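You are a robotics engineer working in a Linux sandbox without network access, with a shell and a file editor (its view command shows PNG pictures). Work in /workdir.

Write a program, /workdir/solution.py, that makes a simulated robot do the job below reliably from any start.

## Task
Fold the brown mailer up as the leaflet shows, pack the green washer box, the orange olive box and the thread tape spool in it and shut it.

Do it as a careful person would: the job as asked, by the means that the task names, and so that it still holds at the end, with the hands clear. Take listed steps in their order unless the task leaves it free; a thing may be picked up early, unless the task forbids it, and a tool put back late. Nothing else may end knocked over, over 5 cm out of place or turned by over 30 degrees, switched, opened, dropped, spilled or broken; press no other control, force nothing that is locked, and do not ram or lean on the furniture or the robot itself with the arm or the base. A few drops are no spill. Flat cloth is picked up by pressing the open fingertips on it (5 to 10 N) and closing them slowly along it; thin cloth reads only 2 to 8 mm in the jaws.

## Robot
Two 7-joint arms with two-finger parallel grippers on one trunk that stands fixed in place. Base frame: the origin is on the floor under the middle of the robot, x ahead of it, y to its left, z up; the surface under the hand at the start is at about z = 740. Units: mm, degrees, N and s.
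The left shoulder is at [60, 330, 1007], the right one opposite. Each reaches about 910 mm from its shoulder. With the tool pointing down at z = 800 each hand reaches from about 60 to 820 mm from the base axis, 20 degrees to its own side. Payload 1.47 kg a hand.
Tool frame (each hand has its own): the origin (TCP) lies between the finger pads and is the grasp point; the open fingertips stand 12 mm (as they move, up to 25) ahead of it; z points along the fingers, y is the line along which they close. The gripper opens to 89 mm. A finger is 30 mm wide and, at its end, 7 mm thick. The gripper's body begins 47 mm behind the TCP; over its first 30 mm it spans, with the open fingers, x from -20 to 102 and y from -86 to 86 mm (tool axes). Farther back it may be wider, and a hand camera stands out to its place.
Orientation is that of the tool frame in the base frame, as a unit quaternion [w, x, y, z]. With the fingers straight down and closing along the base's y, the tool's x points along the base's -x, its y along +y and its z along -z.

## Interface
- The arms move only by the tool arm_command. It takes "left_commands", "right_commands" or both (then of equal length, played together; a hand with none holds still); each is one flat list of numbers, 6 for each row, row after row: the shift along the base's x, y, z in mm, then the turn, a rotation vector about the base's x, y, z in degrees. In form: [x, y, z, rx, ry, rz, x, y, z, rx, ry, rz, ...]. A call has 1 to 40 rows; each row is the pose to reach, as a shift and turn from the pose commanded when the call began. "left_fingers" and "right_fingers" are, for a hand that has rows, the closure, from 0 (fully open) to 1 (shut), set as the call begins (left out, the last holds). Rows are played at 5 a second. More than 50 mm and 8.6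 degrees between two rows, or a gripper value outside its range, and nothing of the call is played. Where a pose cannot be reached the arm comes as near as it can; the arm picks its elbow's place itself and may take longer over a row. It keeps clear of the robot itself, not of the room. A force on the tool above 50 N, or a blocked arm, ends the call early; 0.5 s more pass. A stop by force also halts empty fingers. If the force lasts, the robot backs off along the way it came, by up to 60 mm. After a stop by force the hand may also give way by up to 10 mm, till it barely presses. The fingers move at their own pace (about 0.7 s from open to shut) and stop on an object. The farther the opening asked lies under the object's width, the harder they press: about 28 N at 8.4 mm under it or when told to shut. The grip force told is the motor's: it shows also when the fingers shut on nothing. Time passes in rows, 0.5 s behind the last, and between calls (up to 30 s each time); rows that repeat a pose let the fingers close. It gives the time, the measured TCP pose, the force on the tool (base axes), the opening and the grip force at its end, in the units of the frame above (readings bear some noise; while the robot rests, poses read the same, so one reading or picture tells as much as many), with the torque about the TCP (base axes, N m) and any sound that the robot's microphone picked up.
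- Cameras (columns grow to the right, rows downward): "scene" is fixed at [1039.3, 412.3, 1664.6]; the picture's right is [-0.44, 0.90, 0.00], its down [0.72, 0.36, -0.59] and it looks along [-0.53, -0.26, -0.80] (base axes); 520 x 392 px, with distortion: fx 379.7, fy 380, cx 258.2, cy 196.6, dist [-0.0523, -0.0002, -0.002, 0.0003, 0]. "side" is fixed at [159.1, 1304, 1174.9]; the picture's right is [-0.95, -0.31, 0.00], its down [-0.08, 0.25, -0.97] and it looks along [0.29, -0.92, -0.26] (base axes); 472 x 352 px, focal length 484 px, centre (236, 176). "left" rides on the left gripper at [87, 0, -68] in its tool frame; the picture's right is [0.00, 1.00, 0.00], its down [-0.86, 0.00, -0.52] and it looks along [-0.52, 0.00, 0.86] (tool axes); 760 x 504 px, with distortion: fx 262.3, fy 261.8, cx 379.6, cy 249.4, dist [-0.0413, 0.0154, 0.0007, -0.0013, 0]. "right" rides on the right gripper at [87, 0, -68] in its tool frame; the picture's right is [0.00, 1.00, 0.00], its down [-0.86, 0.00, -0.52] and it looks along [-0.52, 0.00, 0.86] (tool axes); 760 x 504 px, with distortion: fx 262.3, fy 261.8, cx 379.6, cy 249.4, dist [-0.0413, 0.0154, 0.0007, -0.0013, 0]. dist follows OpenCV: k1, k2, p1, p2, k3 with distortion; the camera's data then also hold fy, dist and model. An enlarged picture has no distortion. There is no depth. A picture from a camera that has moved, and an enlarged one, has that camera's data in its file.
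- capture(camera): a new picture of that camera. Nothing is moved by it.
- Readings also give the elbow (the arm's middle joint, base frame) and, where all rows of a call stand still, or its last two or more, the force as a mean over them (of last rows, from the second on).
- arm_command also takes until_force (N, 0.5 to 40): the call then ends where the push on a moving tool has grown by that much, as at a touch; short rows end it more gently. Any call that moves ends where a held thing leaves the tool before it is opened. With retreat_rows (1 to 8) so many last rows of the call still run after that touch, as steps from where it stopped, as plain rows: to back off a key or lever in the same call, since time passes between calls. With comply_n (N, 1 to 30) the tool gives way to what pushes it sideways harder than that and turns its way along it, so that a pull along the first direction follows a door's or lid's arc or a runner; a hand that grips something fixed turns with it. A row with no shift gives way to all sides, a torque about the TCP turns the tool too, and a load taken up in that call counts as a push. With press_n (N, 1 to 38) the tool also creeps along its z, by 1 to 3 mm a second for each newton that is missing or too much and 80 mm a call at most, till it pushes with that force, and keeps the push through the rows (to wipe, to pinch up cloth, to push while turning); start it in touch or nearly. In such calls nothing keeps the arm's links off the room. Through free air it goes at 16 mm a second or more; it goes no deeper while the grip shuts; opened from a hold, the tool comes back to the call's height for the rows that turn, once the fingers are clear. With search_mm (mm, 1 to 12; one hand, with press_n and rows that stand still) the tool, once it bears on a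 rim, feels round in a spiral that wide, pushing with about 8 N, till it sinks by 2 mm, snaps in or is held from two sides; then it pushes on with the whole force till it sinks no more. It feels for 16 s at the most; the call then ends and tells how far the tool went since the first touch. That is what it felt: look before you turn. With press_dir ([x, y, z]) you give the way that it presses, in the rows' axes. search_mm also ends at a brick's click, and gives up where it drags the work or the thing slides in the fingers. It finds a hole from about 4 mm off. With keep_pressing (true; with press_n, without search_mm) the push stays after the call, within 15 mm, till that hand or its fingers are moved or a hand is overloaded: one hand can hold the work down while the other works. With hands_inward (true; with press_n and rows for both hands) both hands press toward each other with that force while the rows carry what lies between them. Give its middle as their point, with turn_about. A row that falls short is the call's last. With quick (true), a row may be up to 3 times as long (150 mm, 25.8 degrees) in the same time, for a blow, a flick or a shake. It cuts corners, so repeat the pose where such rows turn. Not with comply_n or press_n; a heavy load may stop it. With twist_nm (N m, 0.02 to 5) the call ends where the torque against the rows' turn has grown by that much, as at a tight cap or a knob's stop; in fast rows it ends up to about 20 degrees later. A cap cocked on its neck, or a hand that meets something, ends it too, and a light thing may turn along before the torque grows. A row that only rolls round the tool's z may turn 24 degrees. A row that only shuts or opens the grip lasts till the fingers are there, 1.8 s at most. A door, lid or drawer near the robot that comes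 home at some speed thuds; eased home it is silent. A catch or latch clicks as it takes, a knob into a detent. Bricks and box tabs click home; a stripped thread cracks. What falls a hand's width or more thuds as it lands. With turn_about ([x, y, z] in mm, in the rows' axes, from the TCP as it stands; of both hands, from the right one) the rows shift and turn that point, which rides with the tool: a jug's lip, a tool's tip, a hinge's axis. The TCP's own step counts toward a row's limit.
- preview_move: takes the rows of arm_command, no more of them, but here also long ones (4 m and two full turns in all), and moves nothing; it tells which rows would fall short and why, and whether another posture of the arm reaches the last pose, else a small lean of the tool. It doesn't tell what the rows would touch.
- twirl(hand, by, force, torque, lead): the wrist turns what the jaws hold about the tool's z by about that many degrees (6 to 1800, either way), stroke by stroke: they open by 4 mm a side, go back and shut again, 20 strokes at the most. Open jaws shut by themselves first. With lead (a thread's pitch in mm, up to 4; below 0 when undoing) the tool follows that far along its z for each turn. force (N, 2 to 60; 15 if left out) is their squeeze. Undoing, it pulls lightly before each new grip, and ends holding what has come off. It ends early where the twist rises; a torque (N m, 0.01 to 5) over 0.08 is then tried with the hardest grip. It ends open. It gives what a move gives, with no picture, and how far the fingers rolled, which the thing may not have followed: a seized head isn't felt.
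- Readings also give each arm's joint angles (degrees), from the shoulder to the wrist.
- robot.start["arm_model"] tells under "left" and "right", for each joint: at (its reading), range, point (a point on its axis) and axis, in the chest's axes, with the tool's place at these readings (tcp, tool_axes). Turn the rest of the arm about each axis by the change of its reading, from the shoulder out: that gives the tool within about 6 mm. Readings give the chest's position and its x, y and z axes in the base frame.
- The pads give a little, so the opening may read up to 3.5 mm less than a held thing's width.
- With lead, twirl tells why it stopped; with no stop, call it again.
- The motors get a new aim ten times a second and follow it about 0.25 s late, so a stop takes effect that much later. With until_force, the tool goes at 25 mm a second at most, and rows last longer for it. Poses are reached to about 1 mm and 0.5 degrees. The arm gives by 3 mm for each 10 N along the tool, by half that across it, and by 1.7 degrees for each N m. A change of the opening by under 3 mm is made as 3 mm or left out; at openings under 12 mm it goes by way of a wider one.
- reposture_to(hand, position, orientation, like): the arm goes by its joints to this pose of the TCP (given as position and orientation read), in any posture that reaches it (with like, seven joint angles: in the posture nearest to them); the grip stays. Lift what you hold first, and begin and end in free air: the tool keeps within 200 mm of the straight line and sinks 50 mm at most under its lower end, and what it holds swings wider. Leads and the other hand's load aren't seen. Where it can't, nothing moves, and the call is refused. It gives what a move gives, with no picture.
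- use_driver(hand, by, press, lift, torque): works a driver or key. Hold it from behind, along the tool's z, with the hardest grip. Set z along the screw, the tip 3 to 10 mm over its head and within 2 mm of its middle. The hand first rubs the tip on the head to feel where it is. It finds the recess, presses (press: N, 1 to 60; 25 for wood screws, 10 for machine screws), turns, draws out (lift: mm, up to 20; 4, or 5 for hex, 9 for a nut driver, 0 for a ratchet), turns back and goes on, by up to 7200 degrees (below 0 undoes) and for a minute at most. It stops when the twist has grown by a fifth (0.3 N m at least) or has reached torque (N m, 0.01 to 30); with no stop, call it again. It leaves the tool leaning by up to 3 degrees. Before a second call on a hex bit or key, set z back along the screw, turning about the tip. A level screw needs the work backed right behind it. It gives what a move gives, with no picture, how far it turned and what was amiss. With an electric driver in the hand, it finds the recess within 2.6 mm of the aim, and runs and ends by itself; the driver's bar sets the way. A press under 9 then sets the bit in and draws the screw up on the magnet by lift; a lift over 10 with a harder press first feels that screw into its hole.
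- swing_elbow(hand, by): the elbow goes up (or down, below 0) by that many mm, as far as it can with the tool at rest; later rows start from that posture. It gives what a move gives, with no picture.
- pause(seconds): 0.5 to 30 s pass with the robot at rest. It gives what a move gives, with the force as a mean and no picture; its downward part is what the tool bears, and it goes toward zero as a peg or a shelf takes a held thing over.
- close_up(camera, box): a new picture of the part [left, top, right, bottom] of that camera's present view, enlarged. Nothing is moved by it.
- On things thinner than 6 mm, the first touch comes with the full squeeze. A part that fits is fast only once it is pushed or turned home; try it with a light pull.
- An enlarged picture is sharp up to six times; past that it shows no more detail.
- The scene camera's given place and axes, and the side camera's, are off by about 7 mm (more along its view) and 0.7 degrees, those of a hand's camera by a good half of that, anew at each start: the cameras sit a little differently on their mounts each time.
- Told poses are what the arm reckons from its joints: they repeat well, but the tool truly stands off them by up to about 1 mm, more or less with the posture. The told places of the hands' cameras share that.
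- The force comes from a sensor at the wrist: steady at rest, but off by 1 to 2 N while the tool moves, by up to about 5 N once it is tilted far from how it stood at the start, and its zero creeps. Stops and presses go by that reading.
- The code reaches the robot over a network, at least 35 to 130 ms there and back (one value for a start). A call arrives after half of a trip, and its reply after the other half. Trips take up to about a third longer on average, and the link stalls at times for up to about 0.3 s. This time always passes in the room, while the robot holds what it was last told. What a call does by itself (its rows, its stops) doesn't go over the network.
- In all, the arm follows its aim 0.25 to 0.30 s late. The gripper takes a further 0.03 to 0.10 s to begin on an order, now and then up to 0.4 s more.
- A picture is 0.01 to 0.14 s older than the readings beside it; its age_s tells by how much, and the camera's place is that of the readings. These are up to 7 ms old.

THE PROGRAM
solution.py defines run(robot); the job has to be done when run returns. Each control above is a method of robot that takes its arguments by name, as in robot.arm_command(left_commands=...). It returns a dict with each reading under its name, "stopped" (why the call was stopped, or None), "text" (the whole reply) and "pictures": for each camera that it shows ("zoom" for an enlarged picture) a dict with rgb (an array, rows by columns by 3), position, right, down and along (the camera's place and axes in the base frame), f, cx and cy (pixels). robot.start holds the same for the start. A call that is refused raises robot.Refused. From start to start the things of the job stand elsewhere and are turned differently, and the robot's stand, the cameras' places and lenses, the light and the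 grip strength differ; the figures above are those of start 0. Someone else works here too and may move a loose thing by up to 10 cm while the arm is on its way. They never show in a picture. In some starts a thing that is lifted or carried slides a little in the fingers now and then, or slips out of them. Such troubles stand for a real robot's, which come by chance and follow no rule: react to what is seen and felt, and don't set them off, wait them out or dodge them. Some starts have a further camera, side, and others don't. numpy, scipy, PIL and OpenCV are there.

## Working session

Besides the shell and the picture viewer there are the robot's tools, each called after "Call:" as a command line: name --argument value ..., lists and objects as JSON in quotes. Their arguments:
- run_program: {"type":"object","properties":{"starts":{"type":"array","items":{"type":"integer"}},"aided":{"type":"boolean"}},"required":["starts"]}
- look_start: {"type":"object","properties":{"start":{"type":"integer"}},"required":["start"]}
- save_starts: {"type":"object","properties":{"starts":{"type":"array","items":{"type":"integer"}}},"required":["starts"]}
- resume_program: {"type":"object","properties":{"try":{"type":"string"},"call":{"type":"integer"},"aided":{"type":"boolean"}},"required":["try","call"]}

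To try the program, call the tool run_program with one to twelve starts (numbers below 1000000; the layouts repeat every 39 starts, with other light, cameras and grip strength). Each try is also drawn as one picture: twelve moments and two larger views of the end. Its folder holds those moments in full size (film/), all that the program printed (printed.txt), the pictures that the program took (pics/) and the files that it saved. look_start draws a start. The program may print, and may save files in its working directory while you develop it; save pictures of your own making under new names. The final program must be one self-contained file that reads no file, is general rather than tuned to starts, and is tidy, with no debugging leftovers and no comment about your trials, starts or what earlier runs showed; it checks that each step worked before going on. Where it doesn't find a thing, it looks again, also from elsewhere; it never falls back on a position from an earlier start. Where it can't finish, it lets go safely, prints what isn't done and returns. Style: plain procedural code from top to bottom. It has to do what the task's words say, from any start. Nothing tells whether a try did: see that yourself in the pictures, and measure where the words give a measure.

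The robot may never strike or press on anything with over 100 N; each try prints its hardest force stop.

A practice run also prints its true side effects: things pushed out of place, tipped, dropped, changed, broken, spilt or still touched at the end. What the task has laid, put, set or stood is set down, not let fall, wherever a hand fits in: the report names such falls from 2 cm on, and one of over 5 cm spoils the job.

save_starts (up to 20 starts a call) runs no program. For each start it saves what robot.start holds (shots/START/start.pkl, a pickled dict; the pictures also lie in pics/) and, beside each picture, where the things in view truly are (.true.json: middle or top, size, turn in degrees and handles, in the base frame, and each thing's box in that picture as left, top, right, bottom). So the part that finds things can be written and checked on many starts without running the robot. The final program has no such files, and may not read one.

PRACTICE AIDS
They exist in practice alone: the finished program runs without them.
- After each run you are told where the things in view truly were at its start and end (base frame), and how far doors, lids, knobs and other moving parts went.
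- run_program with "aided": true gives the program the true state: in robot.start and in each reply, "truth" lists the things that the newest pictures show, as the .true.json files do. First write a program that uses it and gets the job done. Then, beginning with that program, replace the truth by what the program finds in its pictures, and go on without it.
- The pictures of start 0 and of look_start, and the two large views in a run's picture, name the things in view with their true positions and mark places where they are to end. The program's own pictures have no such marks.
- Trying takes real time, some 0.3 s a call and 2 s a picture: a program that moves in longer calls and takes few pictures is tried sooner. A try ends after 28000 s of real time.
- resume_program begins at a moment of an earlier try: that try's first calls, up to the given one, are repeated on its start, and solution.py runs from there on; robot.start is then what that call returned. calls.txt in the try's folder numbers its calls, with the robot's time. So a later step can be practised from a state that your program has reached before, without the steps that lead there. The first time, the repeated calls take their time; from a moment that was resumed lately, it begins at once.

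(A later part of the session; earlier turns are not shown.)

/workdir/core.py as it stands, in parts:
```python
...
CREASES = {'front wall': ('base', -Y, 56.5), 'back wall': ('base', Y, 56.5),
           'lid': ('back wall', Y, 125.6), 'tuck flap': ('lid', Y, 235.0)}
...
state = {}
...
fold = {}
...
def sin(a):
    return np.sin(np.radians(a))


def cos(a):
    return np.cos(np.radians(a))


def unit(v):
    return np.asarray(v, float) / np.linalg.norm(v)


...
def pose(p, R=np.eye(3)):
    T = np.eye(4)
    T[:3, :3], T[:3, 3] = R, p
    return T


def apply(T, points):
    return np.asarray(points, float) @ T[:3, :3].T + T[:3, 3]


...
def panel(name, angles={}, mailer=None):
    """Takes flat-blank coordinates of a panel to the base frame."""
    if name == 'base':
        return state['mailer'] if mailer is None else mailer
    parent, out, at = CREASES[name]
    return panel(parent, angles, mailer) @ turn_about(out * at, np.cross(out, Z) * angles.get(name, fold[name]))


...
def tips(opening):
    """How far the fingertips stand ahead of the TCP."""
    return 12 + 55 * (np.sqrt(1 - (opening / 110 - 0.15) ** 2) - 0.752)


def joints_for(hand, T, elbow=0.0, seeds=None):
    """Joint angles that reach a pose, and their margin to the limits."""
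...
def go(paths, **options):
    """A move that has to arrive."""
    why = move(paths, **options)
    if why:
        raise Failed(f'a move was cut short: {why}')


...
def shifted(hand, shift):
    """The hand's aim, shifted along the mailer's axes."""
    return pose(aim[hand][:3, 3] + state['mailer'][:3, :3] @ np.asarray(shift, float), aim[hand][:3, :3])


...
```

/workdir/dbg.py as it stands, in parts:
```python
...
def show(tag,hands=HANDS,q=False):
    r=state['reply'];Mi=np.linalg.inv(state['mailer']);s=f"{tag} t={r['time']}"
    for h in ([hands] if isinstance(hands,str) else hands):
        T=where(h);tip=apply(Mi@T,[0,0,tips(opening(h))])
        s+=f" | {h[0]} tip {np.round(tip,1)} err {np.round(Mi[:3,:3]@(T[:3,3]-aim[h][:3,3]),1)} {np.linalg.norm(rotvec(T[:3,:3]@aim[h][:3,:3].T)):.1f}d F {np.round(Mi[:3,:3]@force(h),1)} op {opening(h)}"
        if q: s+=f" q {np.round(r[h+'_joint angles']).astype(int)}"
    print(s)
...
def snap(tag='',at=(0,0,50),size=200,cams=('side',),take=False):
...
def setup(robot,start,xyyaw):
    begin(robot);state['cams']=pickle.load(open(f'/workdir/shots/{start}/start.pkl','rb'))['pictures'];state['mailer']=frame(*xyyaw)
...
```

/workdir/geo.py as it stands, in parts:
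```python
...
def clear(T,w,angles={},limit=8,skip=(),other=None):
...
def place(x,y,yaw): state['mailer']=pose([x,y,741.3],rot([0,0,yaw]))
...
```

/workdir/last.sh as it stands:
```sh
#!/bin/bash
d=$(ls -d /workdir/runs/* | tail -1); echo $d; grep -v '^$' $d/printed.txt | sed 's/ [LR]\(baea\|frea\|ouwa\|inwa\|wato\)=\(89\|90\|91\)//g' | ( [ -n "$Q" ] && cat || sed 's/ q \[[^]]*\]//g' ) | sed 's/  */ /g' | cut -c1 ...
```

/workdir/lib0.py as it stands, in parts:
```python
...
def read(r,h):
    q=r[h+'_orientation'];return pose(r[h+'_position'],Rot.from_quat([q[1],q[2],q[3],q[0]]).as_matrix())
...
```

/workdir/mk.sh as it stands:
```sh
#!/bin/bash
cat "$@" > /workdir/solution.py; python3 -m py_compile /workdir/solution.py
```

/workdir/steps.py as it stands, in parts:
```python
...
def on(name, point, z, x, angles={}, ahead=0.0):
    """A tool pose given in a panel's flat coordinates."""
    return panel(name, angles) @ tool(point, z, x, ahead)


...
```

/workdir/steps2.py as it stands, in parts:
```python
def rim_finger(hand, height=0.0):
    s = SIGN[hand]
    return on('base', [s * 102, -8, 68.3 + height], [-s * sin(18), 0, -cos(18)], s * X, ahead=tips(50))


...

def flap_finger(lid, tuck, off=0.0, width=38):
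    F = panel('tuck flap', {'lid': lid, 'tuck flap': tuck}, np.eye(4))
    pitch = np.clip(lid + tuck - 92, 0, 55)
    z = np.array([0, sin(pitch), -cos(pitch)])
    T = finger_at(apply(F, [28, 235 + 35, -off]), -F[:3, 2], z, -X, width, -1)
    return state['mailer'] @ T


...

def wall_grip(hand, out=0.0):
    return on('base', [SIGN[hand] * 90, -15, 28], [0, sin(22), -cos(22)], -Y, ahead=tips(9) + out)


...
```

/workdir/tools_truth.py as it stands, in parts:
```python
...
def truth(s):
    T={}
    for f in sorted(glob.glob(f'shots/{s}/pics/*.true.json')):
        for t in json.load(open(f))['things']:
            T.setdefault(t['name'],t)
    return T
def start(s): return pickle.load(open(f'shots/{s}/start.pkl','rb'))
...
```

View /workdir/v/sheet.png

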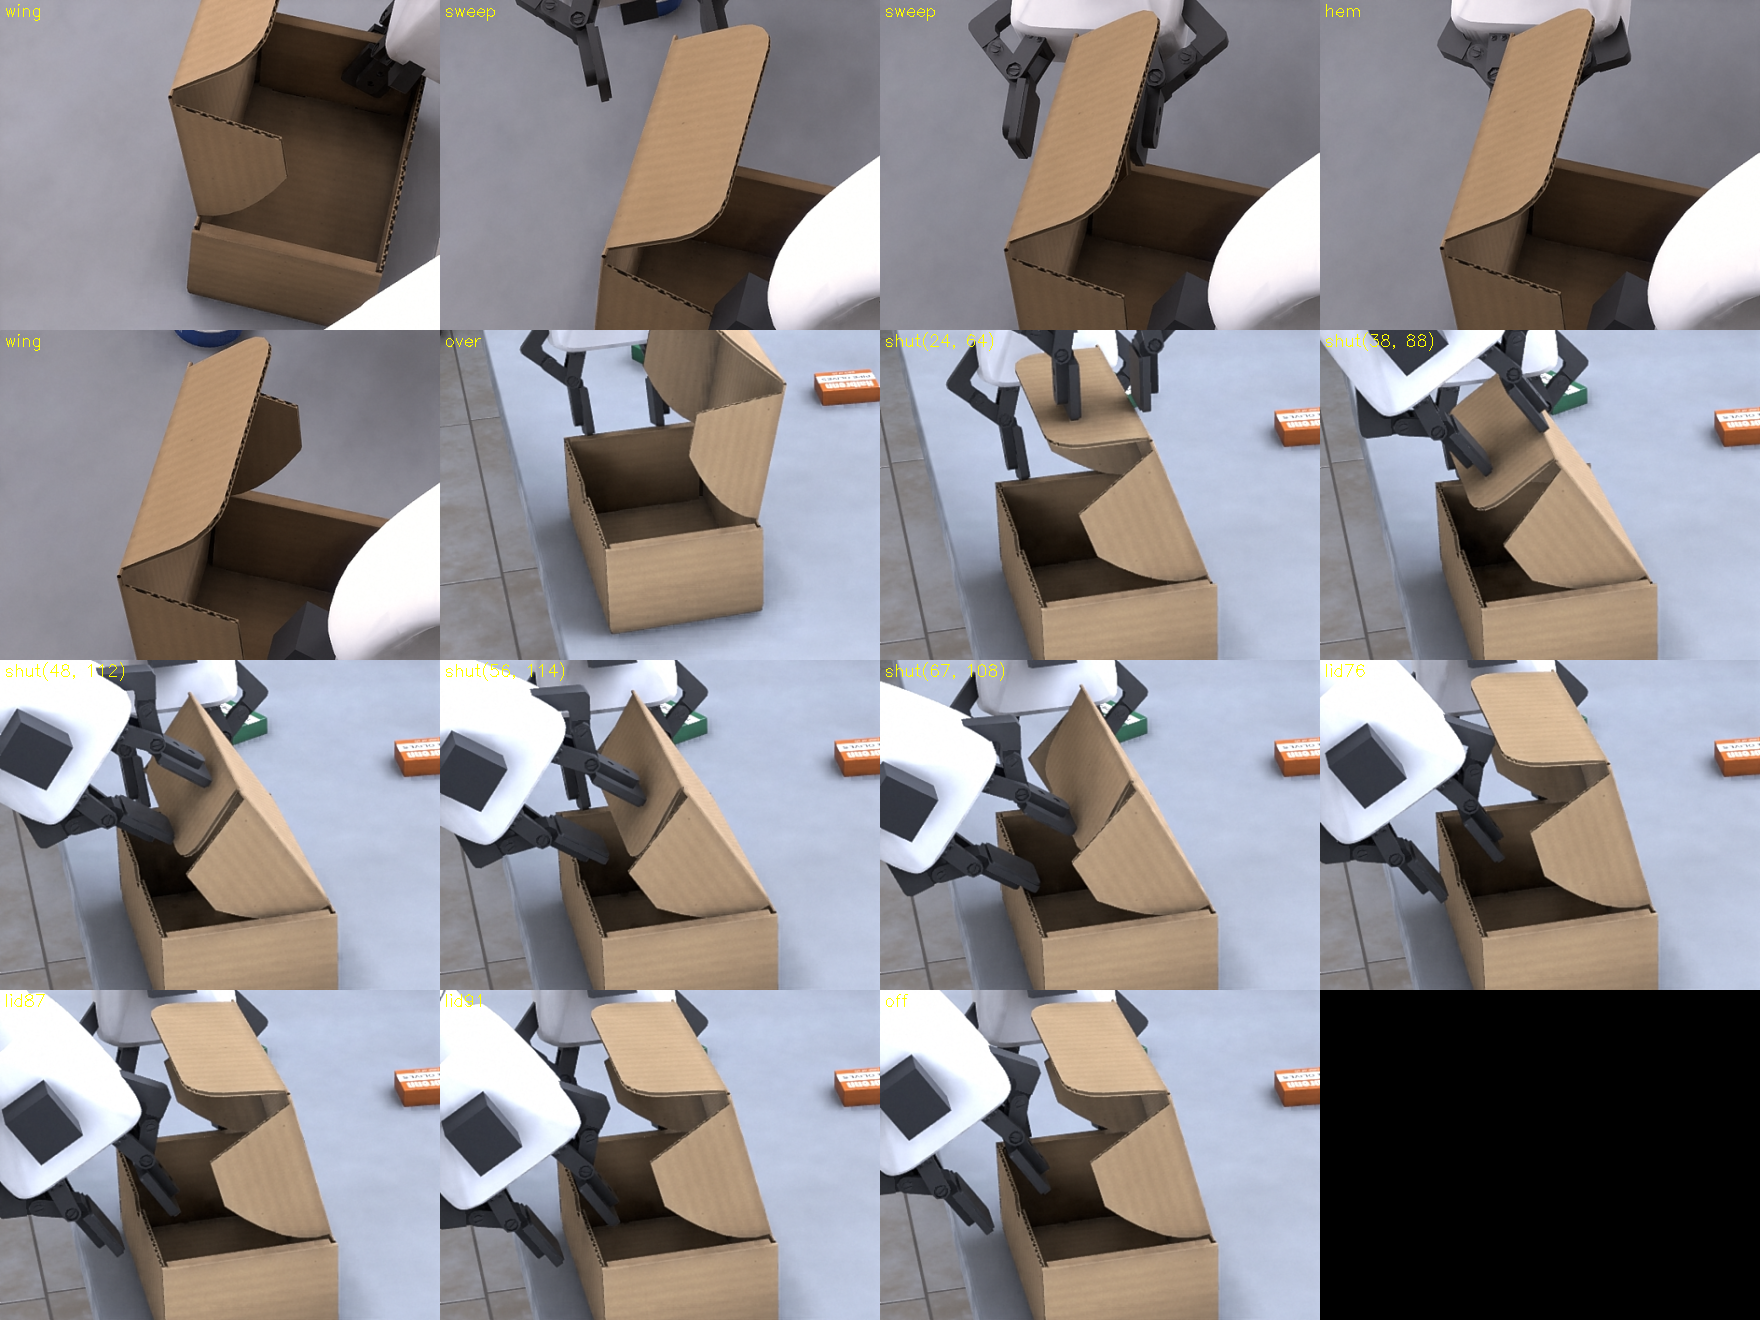

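```bash
cd /workdir
grep -n -E ' 4(5[3-9]|6[0-9])\.' runs/030_start16/calls.txt
python3 - <<'EOF'
s=open('steps2.py').read()
a=s.index("def flap_finger");b=s.index("def wall_grip")
s=s[:a]+'''def straddle(lid, tuck, width, pitch=None, reach=None):
    """Fingertips either side of the tuck flap's crease; pitch leaves the lid's finger free, reach the flap's."""
    L, F = (panel(name, {'lid': lid, 'tuck flap': tuck}, np.eye(4)) for name in ('lid', 'tuck flap'))
    front = apply(F, [28, 235 + 30, -2])
    if reach is not None:
        across = np.array([0, cos(pitch), sin(pitch)])
        front = apply(L, [28, 235 - reach, -2]) - across * width
    elif pitch is None:
        backs = apply(L, [[28, y, -2] for y in np.arange(160, 235, 0.25)])
        across = unit(backs[np.argmin(np.abs(np.linalg.norm(backs - front, axis=1) - width))] - front)
    else:
        across = np.array([0, cos(pitch), sin(pitch)])
    return on('base', front + across * width / 2, np.cross(across, X), -X, ahead=tips(width) - 1.5)


def shut_lid(hand):
    def part(path, **options):
        go({hand: path}, mm=8, deg=5, rest=1, **options)
        show('shut', q=True)
        snap('shut', at=(0, 0, 90), size=150, cams=('side',))

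    part([pose(40 * Z) @ straddle(-12, 60, 66, -20)] + [straddle(a, 62 + a / 7, 66, -20) for a in (-12, 0, 14, 28)])
    part([straddle(30, 68, 40)], jaws={hand: 40})
    part([straddle(*p, 40) for p in ((37, 85), (44, 102))], until_force=18)
    part([straddle(*p, 40) for p in ((49, 113), (56, 114))], until_force=18)
    part([straddle(*p, 40) for p in ((63, 111), (69, 106))], until_force=18)
    part([straddle(70, 100, 62, 20, 38)], jaws={hand: 62})
    part([straddle(a, 90, 62, 20, 38) for a in (77, 84)], until_force=18)
    part([straddle(92, 90, 62, 20, 38)], until_force=15)
    part([shifted(hand, [0, -5, 30])])


'''+s[b:]
open('steps2.py','w').write(s)
EOF
cat > k3.py <<'EOF'
exec(open('geo.py').read());exec(open('steps2.py').read())
fold.update({n:0 for n in CREASES});place(420,0,-89);M=state['mailer']
fold.update({n:90 for n in CREASES if 'lid' not in n and 'tuck' not in n});fold.update({'back wall':90,'lid':-11,'tuck flap':60,'left lid wing':92,'right lid wing':92})
P=[(-12,60,66,-20),(0,62,66,-20),(28,66,66,-20),(30,68,40),(37,85,40),(44,102,40),(49,113,40),(56,114,40),(63,111,40),(69,106,40),(70,100,62,20,38),(80,95,62,20,38),(92,90,62,20,38)]
for p in P:
    T=straddle(*p);L=np.linalg.inv(M)@T
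    print(p,np.round(L[1:3,3]),round(np.degrees(np.arctan2(L[1,2],-L[2,2]))),np.round(joints_for('right',T)[0]),clear(T,p[2],{'lid':p[0],'tuck flap':p[1]},other=(rim_finger('left'),50),limit=6),np.round(apply(panel('tuck flap',{'lid':p[0],'tuck flap':p[1]},np.eye(4)),[0,297,0])[1:]))
EOF
python3 k3.py
cat > e7.py <<'EOF'
def exp(robot):
    setup(robot,16,(422,0,-89))
    fold.update({n:90 for n in CREASES if 'lid' not in n and 'tuck' not in n});fold.update({'back wall':90,'lid':-11,'tuck flap':60})
    shut_lid('right')
    go({'left':[shifted('left',[0,0,30]),shifted('left',[-100,0,80])]})
    robot.pause(seconds=10)
    snap('end',size=150,cams=('side','scene'))
EOF
./mk.sh core.py steps.py steps2.py dbg.py e7.py
```

```text
238:238 453.8 s arm_command
239:239 455.6 s arm_command
240:240 458.8 s reposture_to
241:241 460.3 s arm_command
242:242 460.4 s close_up
243:243 469.0 s arm_command
244:244 469.1 s close_up
(-12, 60, 66, -20) [ 96. 204.] -20 [ 29.  32.   0.  76.   9.  90. -63.] finger-|tuck flap:0 [ 33. 218.]
(0, 62, 66, -20) [ 68. 200.] -20 [ 31.  26.   0.  85.  10.  87. -62.] finger-|tuck flap:0 [  2. 208.]
(28, 66, 66, -20) [ 12. 171.] -20 [ 34.  18.   0. 102.  11.  78. -61.] finger-|tuck flap:0 [-57. 161.]
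(30, 68, 40) [ -3. 179.] -14 [ 37.  11.   0. 110.   8.  70. -58.] finger+|lid:0 finger-|tuck flap:0 [-60. 155.]
(37, 85, 40) [-16. 165.] -1 [ 41.   2.   0. 125.   0.  53. -50.] finger+|lid:0 finger-|tuck flap:0 [-62. 124.]
(44, 102, 40) [-21. 149.] 7 [ 43.  -0.   0. 132.  -7.  43. -43.] finger+|lid:0 finger-|tuck flap:0 camera|OTHER plug:15 [-54.  96.]
(49, 113, 40) [-21. 138.] 8 [ 44.   0.   0. 134.  -9.  40. -41.] finger+|lid:0 finger-|tuck flap:0 camera|OTHER plug:9 [-45.  82.]
(56, 114, 40) [-28. 128.] 15 [ 45.  -2.   0. 140. -20.  32. -30.] finger+|lid:0 finger-|tuck flap:0 camera|OTHER plug:11 [-45.  69.]
(63, 111, 40) [-37. 118.] 23 [ 46.  -3.   0. 145. -39.  27. -11.] finger+|lid:0 finger-|tuck flap:0 [-47.  57.]
(69, 106, 40) [-45. 108.] 31 [ 48.  -3.   0. 147. -59.  26.   9.] finger-|front wall:5 finger+|lid:0 finger-|tuck flap:0 [-51.  47.]
(70, 100, 62, 20, 38) [-46. 103.] 20 [ 47.  -1.   0. 145. -34.  26. -15.] finger+|lid:0 [-57.  45.]
(80, 95, 62, 20, 38) [-49.  91.] 20 [ 47.   0.   0. 146. -37.  24. -12.] finger+|lid:0 [-57.  26.]
(92, 90, 62, 20, 38) [-51.  76.] 20 [ 46.   3.   0. 146. -40.  22.  -8.] finger+|lid:0 [-51.   3.]
```

```bash
cd /workdir; sed -i 's/\[28, /[42, /g' steps2.py; ./mk.sh core.py steps.py steps2.py dbg.py e7.py
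```

```text
(no output)
```

Call:
resume_program --try "030_start16" --call 242 --aided true

```text
start 16: the program ran to its end; ended at 500 s after 23 calls; force stops 0; side effects: none; picture: runs/031_start16/film.png
truly, at the start (base frame, mm): brown mailer middle [484.0, 11.0, 741.0], turned -81.0 degrees; green washer box middle [501.0, 378.0, 748.0], turned 117.0 degrees; brown mailer inside top [488.0, 11.0, 743.0], turned -81.0 degrees; orange olive box middle [654.0, 259.0, 748.0], turned 175.0 degrees; thread tape spool middle [534.0, -312.0, 748.0], turned 70.0 degrees; brown mailer right front ear middle [414.0, -118.0, 741.0], turned to -0.0 degrees (shut 90.0, open 0.0); brown mailer front wall middle [394.0, -4.0, 741.0], turned to 0.0 degrees (shut 90.0, open 0.0); brown mailer right outer wall middle [505.0, -116.0, 741.0], turned to -0.0 degrees (shut 90.0, open 0.0); brown mailer left inner wall middle [451.0, 211.0, 741.0], turned to 0.0 degrees (shut 90.0, open 0.0); brown mailer left wall top middle [457.0, 174.0, 741.0], turned to 0.0 degrees (shut 90.0, open 0.0); brown mailer right wall top middle [511.0, -153.0, 741.0], turned to 0.0 degrees (shut 90.0, open 0.0); brown mailer left outer wall middle [463.0, 137.0, 741.0], turned to -0.0 degrees (shut 90.0, open 0.0); brown mailer left front ear middle [376.0, 109.0, 741.0], turned to -0.0 degrees (shut 90.0, open 0.0); brown mailer right inner wall middle [517.0, -190.0, 741.0], turned to 0.0 degrees (shut 90.0, open 0.0); brown mailer left back ear middle [553.0, 139.0, 741.0], turned to 0.0 degrees (shut 90.0, open 0.0); brown mailer right back ear middle [591.0, -88.0, 741.0], turned to 0.0 degrees (shut 90.0, open 0.0)
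truly, at the end (base frame, mm): brown mailer middle [422.0, 0.0, 741.0], turned -89.0 degrees; green washer box middle [501.0, 378.0, 748.0], turned 117.0 degrees; orange olive box middle [654.0, 259.0, 748.0], turned 175.0 degrees; thread tape spool middle [534.0, -312.0, 748.0], turned 70.0 degrees; brown mailer lid middle [423.0, 0.0, 809.0], turned to 90.4 degrees (shut 90.0, open 0.0); brown mailer tuck flap middle [368.0, -1.0, 777.0], turned to 89.3 degrees (shut 90.0, open 0.0); brown mailer right wall top middle [424.0, -90.0, 811.0], turned to 89.6 degrees (shut 90.0, open 0.0); brown mailer front wall middle [365.0, -1.0, 776.0], turned to 89.3 degrees (shut 90.0, open 0.0); brown mailer right front ear middle [392.0, -91.0, 775.0], turned to 89.5 degrees (shut 90.0, open 0.0); brown mailer right lid wing middle [425.0, -81.0, 783.0], turned to 91.6 degrees (shut 90.0, open 0.0); brown mailer right inner wall middle [424.0, -87.0, 777.0], turned to 89.8 degrees (shut 90.0, open 0.0); brown mailer right outer wall middle [424.0, -94.0, 776.0], turned to 89.6 degrees (shut 90.0, open 0.0); brown mailer back wall middle [478.0, 1.0, 776.0], turned to 91.1 degrees (shut 90.0, open 0.0); brown mailer left wall top middle [420.0, 90.0, 811.0], turned to 90.1 degrees (shut 90.0, open 0.0); brown mailer left lid wing middle [422.0, 82.0, 784.0], turned to 89.5 degrees (shut 90.0, open 0.0); brown mailer left inner wall middle [421.0, 86.0, 777.0], turned to 89.3 degrees (shut 90.0, open 0.0)
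truly, parts that move: brown mailer right front ear turns from 90 (shut) to 0 (open) degrees: -0 at the start, -0 to 89.5 on the way, 89.5 at the end; brown mailer front wall turns from 90 (shut) to 0 (open) degrees: 0 at the start, 0 to 89.6 on the way, 89.3 at the end; brown mailer right outer wall turns from 90 (shut) to 0 (open) degrees: -0 at the start, -0 to 89.8 on the way, 89.6 at the end; brown mailer left inner wall turns from 90 (shut) to 0 (open) degrees: 0 at the start, 0 to 89.4 on the way, 89.3 at the end; brown mailer left wall top turns from 90 (shut) to 0 (open) degrees: 0 at the start, 0 to 91.2 on the way, 90.1 at the end; brown mailer right wall top turns from 90 (shut) to 0 (open) degrees: 0 at the start, 0 to 90.3 on the way, 89.6 at the end; brown mailer left outer wall turns from 90 (shut) to 0 (open) degrees: -0 at the start, -0 to 90.3 on the way, 89.6 at the end; brown mailer left front ear turns from 90 (shut) to 0 (open) degrees: -0 at the start, -0 to -0 on the way, -0 at the end
```

```bash
cd /workdir; ./last.sh | tail -70 | sed 's/| l tip [^|]*|/|/'
```

```text
/workdir/runs/031_start16
shut t=466.8 | r tip [ 42.3 3.2 149.5] err [ 0.3 -0.6 0.9] 0.4d F [ 0.7 -0.3 4.2] op 39.1
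shut ANG bawa=91 frwa=90 Lliwi=90 li=32 Rliwi=92 tufl=79 ([422.0, 0.0, 741.0], -89.0, 0)
shut t=468.5 | r tip [ 42.5 -8.9 155.3] err [ 0.6 0.4 -0.1] 0.3d F [-0.2 0.7 1.5] op 38.9
shut ANG bawa=91 frwa=90 Lliwi=90 li=28 Rliwi=92 tufl=70 ([422.0, 0.0, 741.0], -89.0, 0)
shut t=471.1 | r tip [ 42.3 -18.5 125.4] err [ 0.3 -0.6 0.6] 0.3d F [ 0.8 -1.6 3.4] op 38.9
shut ANG frwa=90 Lliwi=90 li=43 Rliwi=92 tufl=102 ([422.0, 0.0, 741.0], -89.0, 0)
shut t=473.2 | r tip [ 42.1 -22.9 104.7] err [-0. -1.2 -0.2] 0.3d F [ 0.7 -1.6 3.5] op 40.0
shut ANG frwa=90 Lliwi=90 li=55 Rliwi=92 tufl=112 ([422.0, 0.0, 741.0], -89.0, 0)
shut t=475.6 | r tip [ 42.4 -32.7 87.8] err [ 0.3 -0.4 0.3] 0.3d F [-0.6 -0.9 3. ] op 40.0
shut ANG frwa=90 Lliwi=90 li=67 Rliwi=92 tufl=106 ([422.0, 0.0, 741.0], -89.0, 0)
shut t=477.8 | r tip [ 42.2 -37.7 84. ] err [0.1 0.9 0.6] 0.3d F [1.1 0.2 2.8] op 61.9
shut ANG frwa=90 Lliwi=90 li=67 Rliwi=92 tufl=105 ([422.0, 0.0, 741.0], -89.0, 0)
shut t=480.1 | r tip [ 42.4 -42.5 67. ] err [0.3 0.5 0.5] 0.1d F [0.2 0.7 2.9] op 61.9
shut ANG frwa=90 Lliwi=90 li=82 Rliwi=92 tufl=97 ([422.0, 0.0, 741.0], -89.0, 0)
shut t=482.3 | r tip [ 42.3 -43.2 57.3] err [0.2 0.4 0.7] 0.1d F [0.5 0.7 3. ] op 61.9
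shut ANG frwa=89 Lliwi=90 li=90 Rliwi=92 tufl=89 ([422.0, 0.0, 741.0], -89.0, 0)
shut t=484.9 | r tip [ 42.3 -48.6 85.7] err [ 0.2 -0. -0.8] 0.3d F [-0.1 0. 0.2] op 61.6
shut ANG frwa=89 Lliwi=90 li=90 Rliwi=92 tufl=89 ([422.0, 0.0, 741.0], -89.0, 0)
 !! ['stopped in row 3 (left hand): the held thing left the tool; the commanded pose is now the measured one']
end ANG bawa=91 frwa=89 Lliwi=90 li=90 Rliwi=92 tufl=89 ([422.0, 0.0, 741.0], -89.0, 0)
```

View /workdir/v/sheet.png

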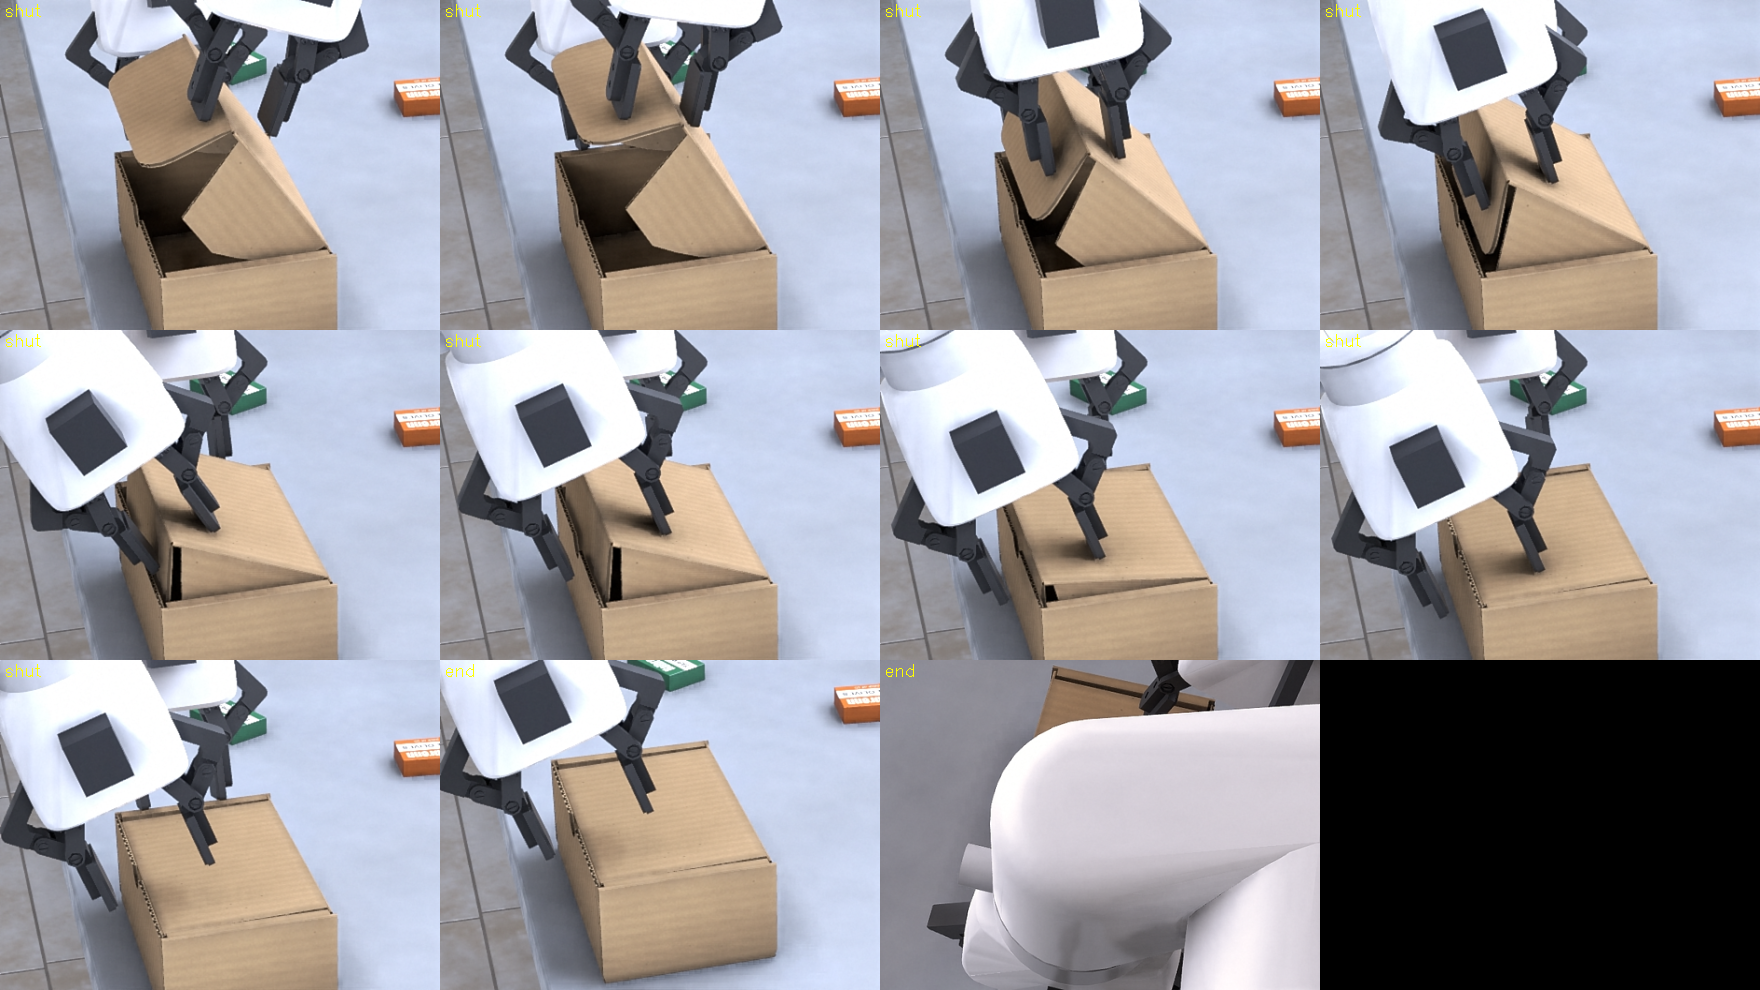

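```bash
cd /workdir
mkdir -p bak; cp core.py steps.py steps2.py bak/; cat tools_truth.py; cat r2.py | head -40; python3 - <<'EOF'
from tools_truth import *
import collections,numpy as np
c=collections.Counter()
for s in range(39):
    T=truth(s)
    for n in T: 
        if not n.startswith('brown mailer '): c[n]+=1
    m=T['brown mailer'];st=start(s)
    print(s,m['centre'][:2],m['yaw'],[(T[n]['centre'][:2],T[n]['yaw']) if n in T else None for n in ('green washer box','orange olive box','thread tape spool')],np.round(st['left_position']),np.round(st['right_position']),st['chest position'],len(st['pictures']))
print(c)
EOF
```

```text
import json,pickle,glob,numpy as np
def truth(s):
    T={}
    for f in sorted(glob.glob(f'shots/{s}/pics/*.true.json')):
        for t in json.load(open(f))['things']:
            T.setdefault(t['name'],t)
    return T
def start(s): return pickle.load(open(f'shots/{s}/start.pkl','rb'))
if __name__=='__main__':
    for s in range(40):
        T=truth(s);S=start(s)
        m=T.get('brown mailer')
        print(s,list(S['pictures']),m['centre'],m['size'],m['yaw'],T['brown mailer inside']['size'] if 'brown mailer inside' in T else None, 'L',S['left_position'],'R',S['right_position'],S['chest position'])
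        for n,t in T.items():
            if 'mailer' not in n: print('     ',n,t['centre'],t['size'],t['yaw'],t['tilt'])
from lib0 import *
from tools_truth import *
# precise hinge geometry: average truth over all starts in the mailer frame
acc={}
for s in range(39):
    T=truth(s);m=T['brown mailer']
    c=np.array(m['centre'][:2]);
    # refine yaw from far points
    a=np.radians(m['yaw'])
    for n in('brown mailer right inner wall','brown mailer left inner wall'):
        if n in T:
            d=np.array(T[n]['centre'][:2])-c
            if 'left' in n:d=-d
            a=np.arctan2(d[1],d[0])
    R=np.array([[np.cos(a),np.sin(a)],[-np.sin(a),np.cos(a)]])
    for n,t in T.items():
        if 'pivot' in t:
            v=[R@(np.array(t[k][:2])-c) for k in('pivot','centre')]+([R@(np.array(t['handles'][0][:2])-c)] if 'handles' in t else [])
            acc.setdefault(n,[]).append(np.concatenate(v))
for n in sorted(acc): print(n,len(acc[n]),np.round(np.mean(acc[n],0),1))
P=pickle.load(open('runs/005_start16/P.pkl','rb'))
M=frame(484,11,-81)
k=4
xs=np.arange(-20,260,1/k);ys=np.arange(310,-135,-1/k)
X,Y=np.meshgrid(xs,ys);W=np.stack([X,Y,X*0+3,X*0+1],-1)@M.T
out=None
for i in (10,0,1,3):
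    c=P[i][0];uv=project(c,W[...,:3]).astype(np.float32)
    im=cv2.remap(c['rgb'],uv[...,0],uv[...,1],cv2.INTER_CUBIC)
    if i in(10,): continue
    out=im if out is None else np.where(im.sum(-1,keepdims=True)>0,im,out)
Image.fromarray(out).save('v/rect2.png')
ims=[]
xs=np.arange(150,1050,3.);ys=np.arange(750,-750,-3.)
Y,X=np.meshgrid(ys,xs[::-1]);W=np.stack([X,Y,X*0+740],-1)
for s in range(39):
    St=start(s);o=None
    for h in('left','right'):
        c=St['pictures'][h];uv=project(c,W).astype(np.float32)
        im=cv2.remap(c['rgb'],uv[...,0],uv[...,1],cv2.INTER_LINEAR)
0 [509.0, 78.0] -107.0 [([501.0, 472.0], 45.0), ([632.0, 449.0], 24.0), ([474.0, -310.0], 113.0)] [499. 402. 984.] [463. -21. 982.] [0.1, -0.2, 1006.7] 4
1 [626.0, -73.0] 91.0 [([619.0, 235.0], -5.0), ([496.0, 157.0], 46.0), ([568.0, -460.0], 63.0)] [ 371.  125. 1081.] [ 568. -273. 1008.] [0.1, 0.0, 1007.1] 4
2 [604.0, 66.0] -24.0 [([547.0, 474.0], -161.0), ([464.0, 318.0], -79.0), ([490.0, -211.0], -110.0)] [ 380.  263. 1082.] [ 456.  -74. 1016.] [0.0, 0.0, 1007.0] 4
3 [549.0, -19.0] -109.0 [([493.0, 258.0], -72.0), ([748.0, 134.0], 124.0), ([534.0, -356.0], -61.0)] [ 442.  138. 1047.] [ 423. -187. 1006.] [0.1, 0.1, 1007.2] 4
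4 [531.0, 43.0] -119.0 [([458.0, 383.0], 31.0), ([779.0, 275.0], -159.0), ([621.0, -317.0], 121.0)] [ 559.  354. 1026.] [ 386.  -65. 1077.] [-0.1, -0.0, 1007.0] 4
5 [505.0, -24.0] -111.0 [([708.0, 227.0], -29.0), ([455.0, 194.0], 77.0), ([734.0, -260.0], -155.0)] [ 368.  136. 1075.] [ 471. -238.  990.] [-0.0, 0.1, 1006.9] 4
6 [520.0, -64.0] -102.0 [([707.0, 197.0], 38.0), ([633.0, 304.0], -132.0), ([544.0, -348.0], 42.0)] [482. 230. 978.] [ 408. -219. 1059.] [-0.0, 0.1, 1007.0] 4
7 [558.0, 92.0] -106.0 [([809.0, 293.0], 95.0), ([702.0, 380.0], -108.0), ([635.0, -369.0], 66.0)] [ 371.  277. 1076.] [ 382.  -90. 1064.] [0.1, -0.1, 1006.9] 4
8 [489.0, 69.0] -85.0 [([615.0, 315.0], -24.0), ([511.0, 406.0], -56.0), ([578.0, -208.0], -56.0)] [ 438.  260. 1017.] [ 457.  -72. 1046.] [-0.1, 0.1, 1007.1] 4
9 [480.0, 69.0] -88.0 [([571.0, 431.0], -81.0), ([678.0, 301.0], 98.0), ([603.0, -138.0], -133.0)] [ 474.  398. 1074.] [ 461.  -41. 1014.] [0.0, 0.0, 1007.0] 4
10 [453.0, 20.0] -97.0 [([405.0, 371.0], -17.0), ([647.0, 237.0], -110.0), ([420.0, -300.0], -117.0)] [ 379.  265. 1060.] [ 442. -136. 1021.] [-0.1, 0.0, 1006.9] 4
11 [589.0, 102.0] -63.0 [([511.0, 393.0], 43.0), ([714.0, 420.0], -170.0), ([566.0, -216.0], 134.0)] [ 382.  261. 1082.] [ 455.  -86. 1050.] [-0.0, -0.0, 1007.1] 4
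12 [640.0, -28.0] 121.0 [([444.0, 304.0], 111.0), ([662.0, 274.0], -108.0), ([502.0, -292.0], 83.0)] [ 488.  271. 1002.] [ 426. -184. 1058.] [0.0, -0.0, 1007.1] 4
13 [546.0, -107.0] -98.0 [([506.0, 193.0], 143.0), ([581.0, 385.0], -18.0), ([639.0, -365.0], -156.0)] [442. 137. 999.] [ 433. -164. 1024.] [0.1, 0.0, 1007.2] 4
14 [555.0, -43.0] -109.0 [([510.0, 220.0], 59.0), ([762.0, 121.0], 136.0), ([663.0, -297.0], -171.0)] [ 427.  180. 1042.] [ 415. -204. 1044.] [0.1, 0.2, 1007.0] 4
15 [592.0, -126.0] -89.0 [([612.0, 213.0], -118.0), ([497.0, 248.0], 104.0), ([675.0, -478.0], -50.0)] [ 377.  108. 1077.] [ 414. -207. 1077.] [-0.1, -0.2, 1007.0] 4
16 [484.0, 11.0] -81.0 [([501.0, 378.0], 117.0), ([654.0, 259.0], 175.0), ([534.0, -312.0], 70.0)] [ 414.  207. 1080.] [ 384.  -80. 1056.] [0.1, -0.1, 1006.9] 4
17 [560.0, 77.0] -94.0 [([483.0, 517.0], -149.0), ([706.0, 261.0], 99.0), ([602.0, -230.0], -15.0)] [440. 303. 984.] [ 389.  -46. 1069.] [0.1, -0.0, 1007.1] 4
18 [501.0, 13.0] -100.0 [([463.0, 330.0], -95.0), ([660.0, 240.0], 58.0), ([541.0, -308.0], 62.0)] [ 423.  263. 1014.] [ 451. -105.  975.] [-0.0, 0.0, 1007.2] 4
19 [487.0, 201.0] -100.0 [([473.0, 513.0], -25.0), ([601.0, 513.0], 83.0), ([579.0, -74.0], 162.0)] [ 442.  480. 1050.] [ 459.   61. 1001.] [-0.0, 0.1, 1007.1] 4
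20 [497.0, -89.0] -114.0 [([398.0, 117.0], 96.0), ([623.0, 243.0], -37.0), ([436.0, -473.0], -175.0)] [ 446.  124. 1021.] [ 597. -283.  987.] [-0.1, 0.1, 1007.1] 4
21 [667.0, 11.0] 123.0 [([680.0, 238.0], -161.0), ([548.0, 353.0], 167.0), ([725.0, -322.0], -111.0)] [ 418.  198. 1082.] [ 432. -166. 1034.] [0.1, -0.2, 1007.1] 4
22 [535.0, 79.0] -97.0 [([684.0, 302.0], -180.0), ([588.0, 421.0], 47.0), ([570.0, -223.0], -6.0)] [462. 260. 993.] [ 445. -126. 1062.] [-0.0, 0.1, 1007.0] 4
23 [512.0, 35.0] -63.0 [([530.0, 330.0], 10.0), ([669.0, 334.0], -178.0), ([671.0, -235.0], -46.0)] [ 396.  241. 1082.] [ 384.  -79. 1080.] [0.1, 0.2, 1007.0] 4
24 [517.0, -69.0] -105.0 [([684.0, 133.0], 148.0), ([603.0, 285.0], -115.0), ([600.0, -374.0], 33.0)] [ 432.  165. 1062.] [ 413. -210. 1060.] [0.1, 0.0, 1006.8] 4
25 [492.0, 127.0] -71.0 [([467.0, 437.0], -82.0), ([702.0, 371.0], 143.0), ([420.0, -94.0], 87.0)] [ 434.  472. 1001.] [ 460.  -52. 1002.] [-0.1, 0.0, 1007.1] 4
26 [441.0, 74.0] -111.0 [([415.0, 334.0], 44.0), ([616.0, 352.0], 157.0), ([512.0, -305.0], -139.0)] [484. 286. 990.] [ 377. -105. 1070.] [0.1, 0.0, 1007.1] 4
27 [489.0, 117.0] -101.0 [([530.0, 471.0], -136.0), ([660.0, 270.0], -78.0), ([612.0, -190.0], -31.0)] [ 365.  284. 1082.] [ 491.  -20. 1031.] [-0.1, -0.2, 1007.1] 4
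28 [545.0, 220.0] 129.0 [([326.0, 439.0], -103.0), ([500.0, 411.0], -65.0), ([585.0, -235.0], 35.0)] [368. 433. 997.] [ 391.   30. 1073.] [0.0, 0.0, 1007.0] 4
29 [602.0, -3.0] -54.0 [([762.0, 241.0], 44.0), ([697.0, 354.0], 139.0), ([608.0, -342.0], -26.0)] [ 419.  197. 1079.] [ 435. -159. 1034.] [0.0, -0.2, 1007.0] 4
30 [422.0, 22.0] -98.0 [([346.0, 360.0], -110.0), ([558.0, 215.0], 54.0), ([448.0, -351.0], -153.0)] [570. 320. 992.] [ 444. -129. 1037.] [0.1, 0.2, 1006.8] 4
31 [626.0, 163.0] 103.0 [([482.0, 297.0], 17.0), ([491.0, 446.0], 64.0), ([555.0, -161.0], 30.0)] [ 450.  388. 1034.] [4.630e+02 1.000e+00 1.033e+03] [-0.1, 0.1, 1007.2] 4
32 [457.0, 11.0] -118.0 [([459.0, 287.0], -101.0), ([548.0, 378.0], -113.0), ([486.0, -278.0], -28.0)] [ 378.  267. 1082.] [ 444. -129. 1010.] [0.1, 0.2, 1006.9] 4
33 [572.0, 18.0] 148.0 [([641.0, 250.0], -52.0), ([612.0, 343.0], 171.0), ([397.0, -373.0], -151.0)] [589. 297. 979.] [ 436. -155. 1046.] [0.1, -0.2, 1007.1] 4
34 [414.0, 20.0] -99.0 [([568.0, 206.0], -175.0), ([390.0, 451.0], 106.0), ([439.0, -276.0], 5.0)] [ 480.  375. 1073.] [ 440. -144. 1046.] [-0.0, 0.0, 1006.8] 4
35 [622.0, 32.0] 134.0 [([481.0, 362.0], 100.0), ([602.0, 366.0], -87.0), ([462.0, -431.0], 66.0)] [ 414.  206. 1050.] [ 450. -110. 1039.] [-0.0, 0.1, 1007.0] 4
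36 [451.0, -115.0] -76.0 [([420.0, 234.0], 50.0), ([692.0, 245.0], 45.0), ([504.0, -435.0], 108.0)] [536. 160. 972.] [ 592. -284.  998.] [0.2, 0.0, 1007.0] 4
37 [545.0, 115.0] -83.0 [([639.0, 486.0], -50.0), ([492.0, 386.0], -169.0), ([498.0, -220.0], 23.0)] [ 465.  441. 1031.] [ 454.  -91. 1051.] [-0.3, 0.0, 1006.9] 4
38 [545.0, 97.0] -84.0 [([799.0, 259.0], 115.0), ([632.0, 382.0], -143.0), ([688.0, -271.0], -86.0)] [ 405.  224. 1047.] [ 440. -143. 1025.] [0.1, 0.1, 1007.1] 4
Counter({'brown mailer': 39, 'green washer box': 39, 'orange olive box': 39, 'thread tape spool': 39})
```

```bash
cd /workdir; python3 - <<'EOF'
import pickle,numpy as np,cv2
from PIL import Image
def project(c,P):
    P=np.asarray(P,float)-c['position'];d=P@c['along'];x=P@c['right']/d;y=P@c['down']/d
    k1,k2,p1,p2,k3=c.get('dist',[0]*5);r=x*x+y*y;g=1+k1*r+k2*r*r
    u=np.stack([c['cx']+c['f']*(x*g+2*p1*x*y+p2*(r+2*x*x)),c['cy']+c.get('fy',c['f'])*(y*g+p1*(r+2*y*y)+2*p2*x*y)],-1)
    u[(d<=0)|(r>4)]=-1
    return u
xs=np.arange(1150,200,-5.);ys=np.arange(800,-800,-5.)
Y,X=np.meshgrid(ys,xs);W=np.stack([X,Y,X*0+740],-1);L=[]
for s in range(39):
    S=pickle.load(open(f'shots/{s}/start.pkl','rb'));c=S['pictures']['scene'];uv=project(c,W).astype(np.float32)
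    im=cv2.remap(c['rgb'],uv[...,0],uv[...,1],cv2.INTER_LINEAR);cv2.putText(im,str(s),(3,14),0,.5,(255,255,0),1);L.append(im)
    if s<12: print(s,np.round(c['position']),np.round(c['along'],2),c['rgb'].shape,c['f'],list(S['pictures']))
L+=[L[0]*0]*3
Image.fromarray(np.vstack([np.hstack(L[i:i+6]) for i in range(0,42,6)])).save('v/m.png')
print({k:(type(v),np.shape(v)) for k,v in S['pictures']['left'].items()})
EOF
```

```text
0 [1039.  412. 1665.] [-0.53 -0.26 -0.8 ] (392, 520, 3) 379.7 ['scene', 'right', 'left', 'side']
1 [ 467.  610. 1408.] [ 0.2  -0.71 -0.67] (392, 520, 3) 452.4 ['scene', 'right', 'left', 'side']
2 [  84. -818. 1604.] [ 0.41  0.67 -0.62] (392, 520, 3) 500.6 ['scene', 'right', 'left', 'side']
3 [ 163.  799. 1719.] [ 0.34 -0.63 -0.69] (392, 520, 3) 500.6 ['scene', 'right', 'left', 'side']
4 [ 210. -722. 1353.] [ 0.35  0.76 -0.55] (392, 520, 3) 434.7 ['scene', 'right', 'left', 'side']
5 [ 243.  504. 1498.] [ 0.44 -0.54 -0.72] (392, 520, 3) 413.3 ['scene', 'right', 'left', 'side']
6 [ 372. -676. 1462.] [ 0.22  0.69 -0.69] (392, 520, 3) 402.4 ['scene', 'right', 'left', 'side']
7 [  89. -893. 1591.] [ 0.41  0.7  -0.58] (392, 520, 3) 500.6 ['scene', 'right', 'left', 'side']
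8 [ 267. -490. 1442.] [ 0.29  0.64 -0.71] (392, 520, 3) 480.1 ['scene', 'right', 'left', 'side']
9 [ 828. -251. 1577.] [-0.36  0.42 -0.84] (392, 520, 3) 359.4 ['scene', 'right', 'left', 'side']
10 [ 956.  800. 1771.] [-0.43 -0.58 -0.69] (392, 520, 3) 500.6 ['scene', 'right', 'left', 'side']
11 [ 444.  606. 1631.] [ 0.15 -0.53 -0.84] (392, 520, 3) 376.7 ['scene', 'right', 'left', 'side']
{'position': (<class 'numpy.ndarray'>, (3,)), 'right': (<class 'numpy.ndarray'>, (3,)), 'down': (<class 'numpy.ndarray'>, (3,)), 'along': (<class 'numpy.ndarray'>, (3,)), 'f': (<class 'float'>, ()), 'cx': (<class 'float'>, ()), 'cy': (<class 'float'>, ()), 'fy': (<class 'float'>, ()), 'dist': (<class 'numpy.ndarray'>, (5,)), 'model': (<class 'str'>, ()), 'age_s': (<class 'float'>, ()), 'rgb': (<class 'numpy.ndarray'>, (504, 760, 3))}
```

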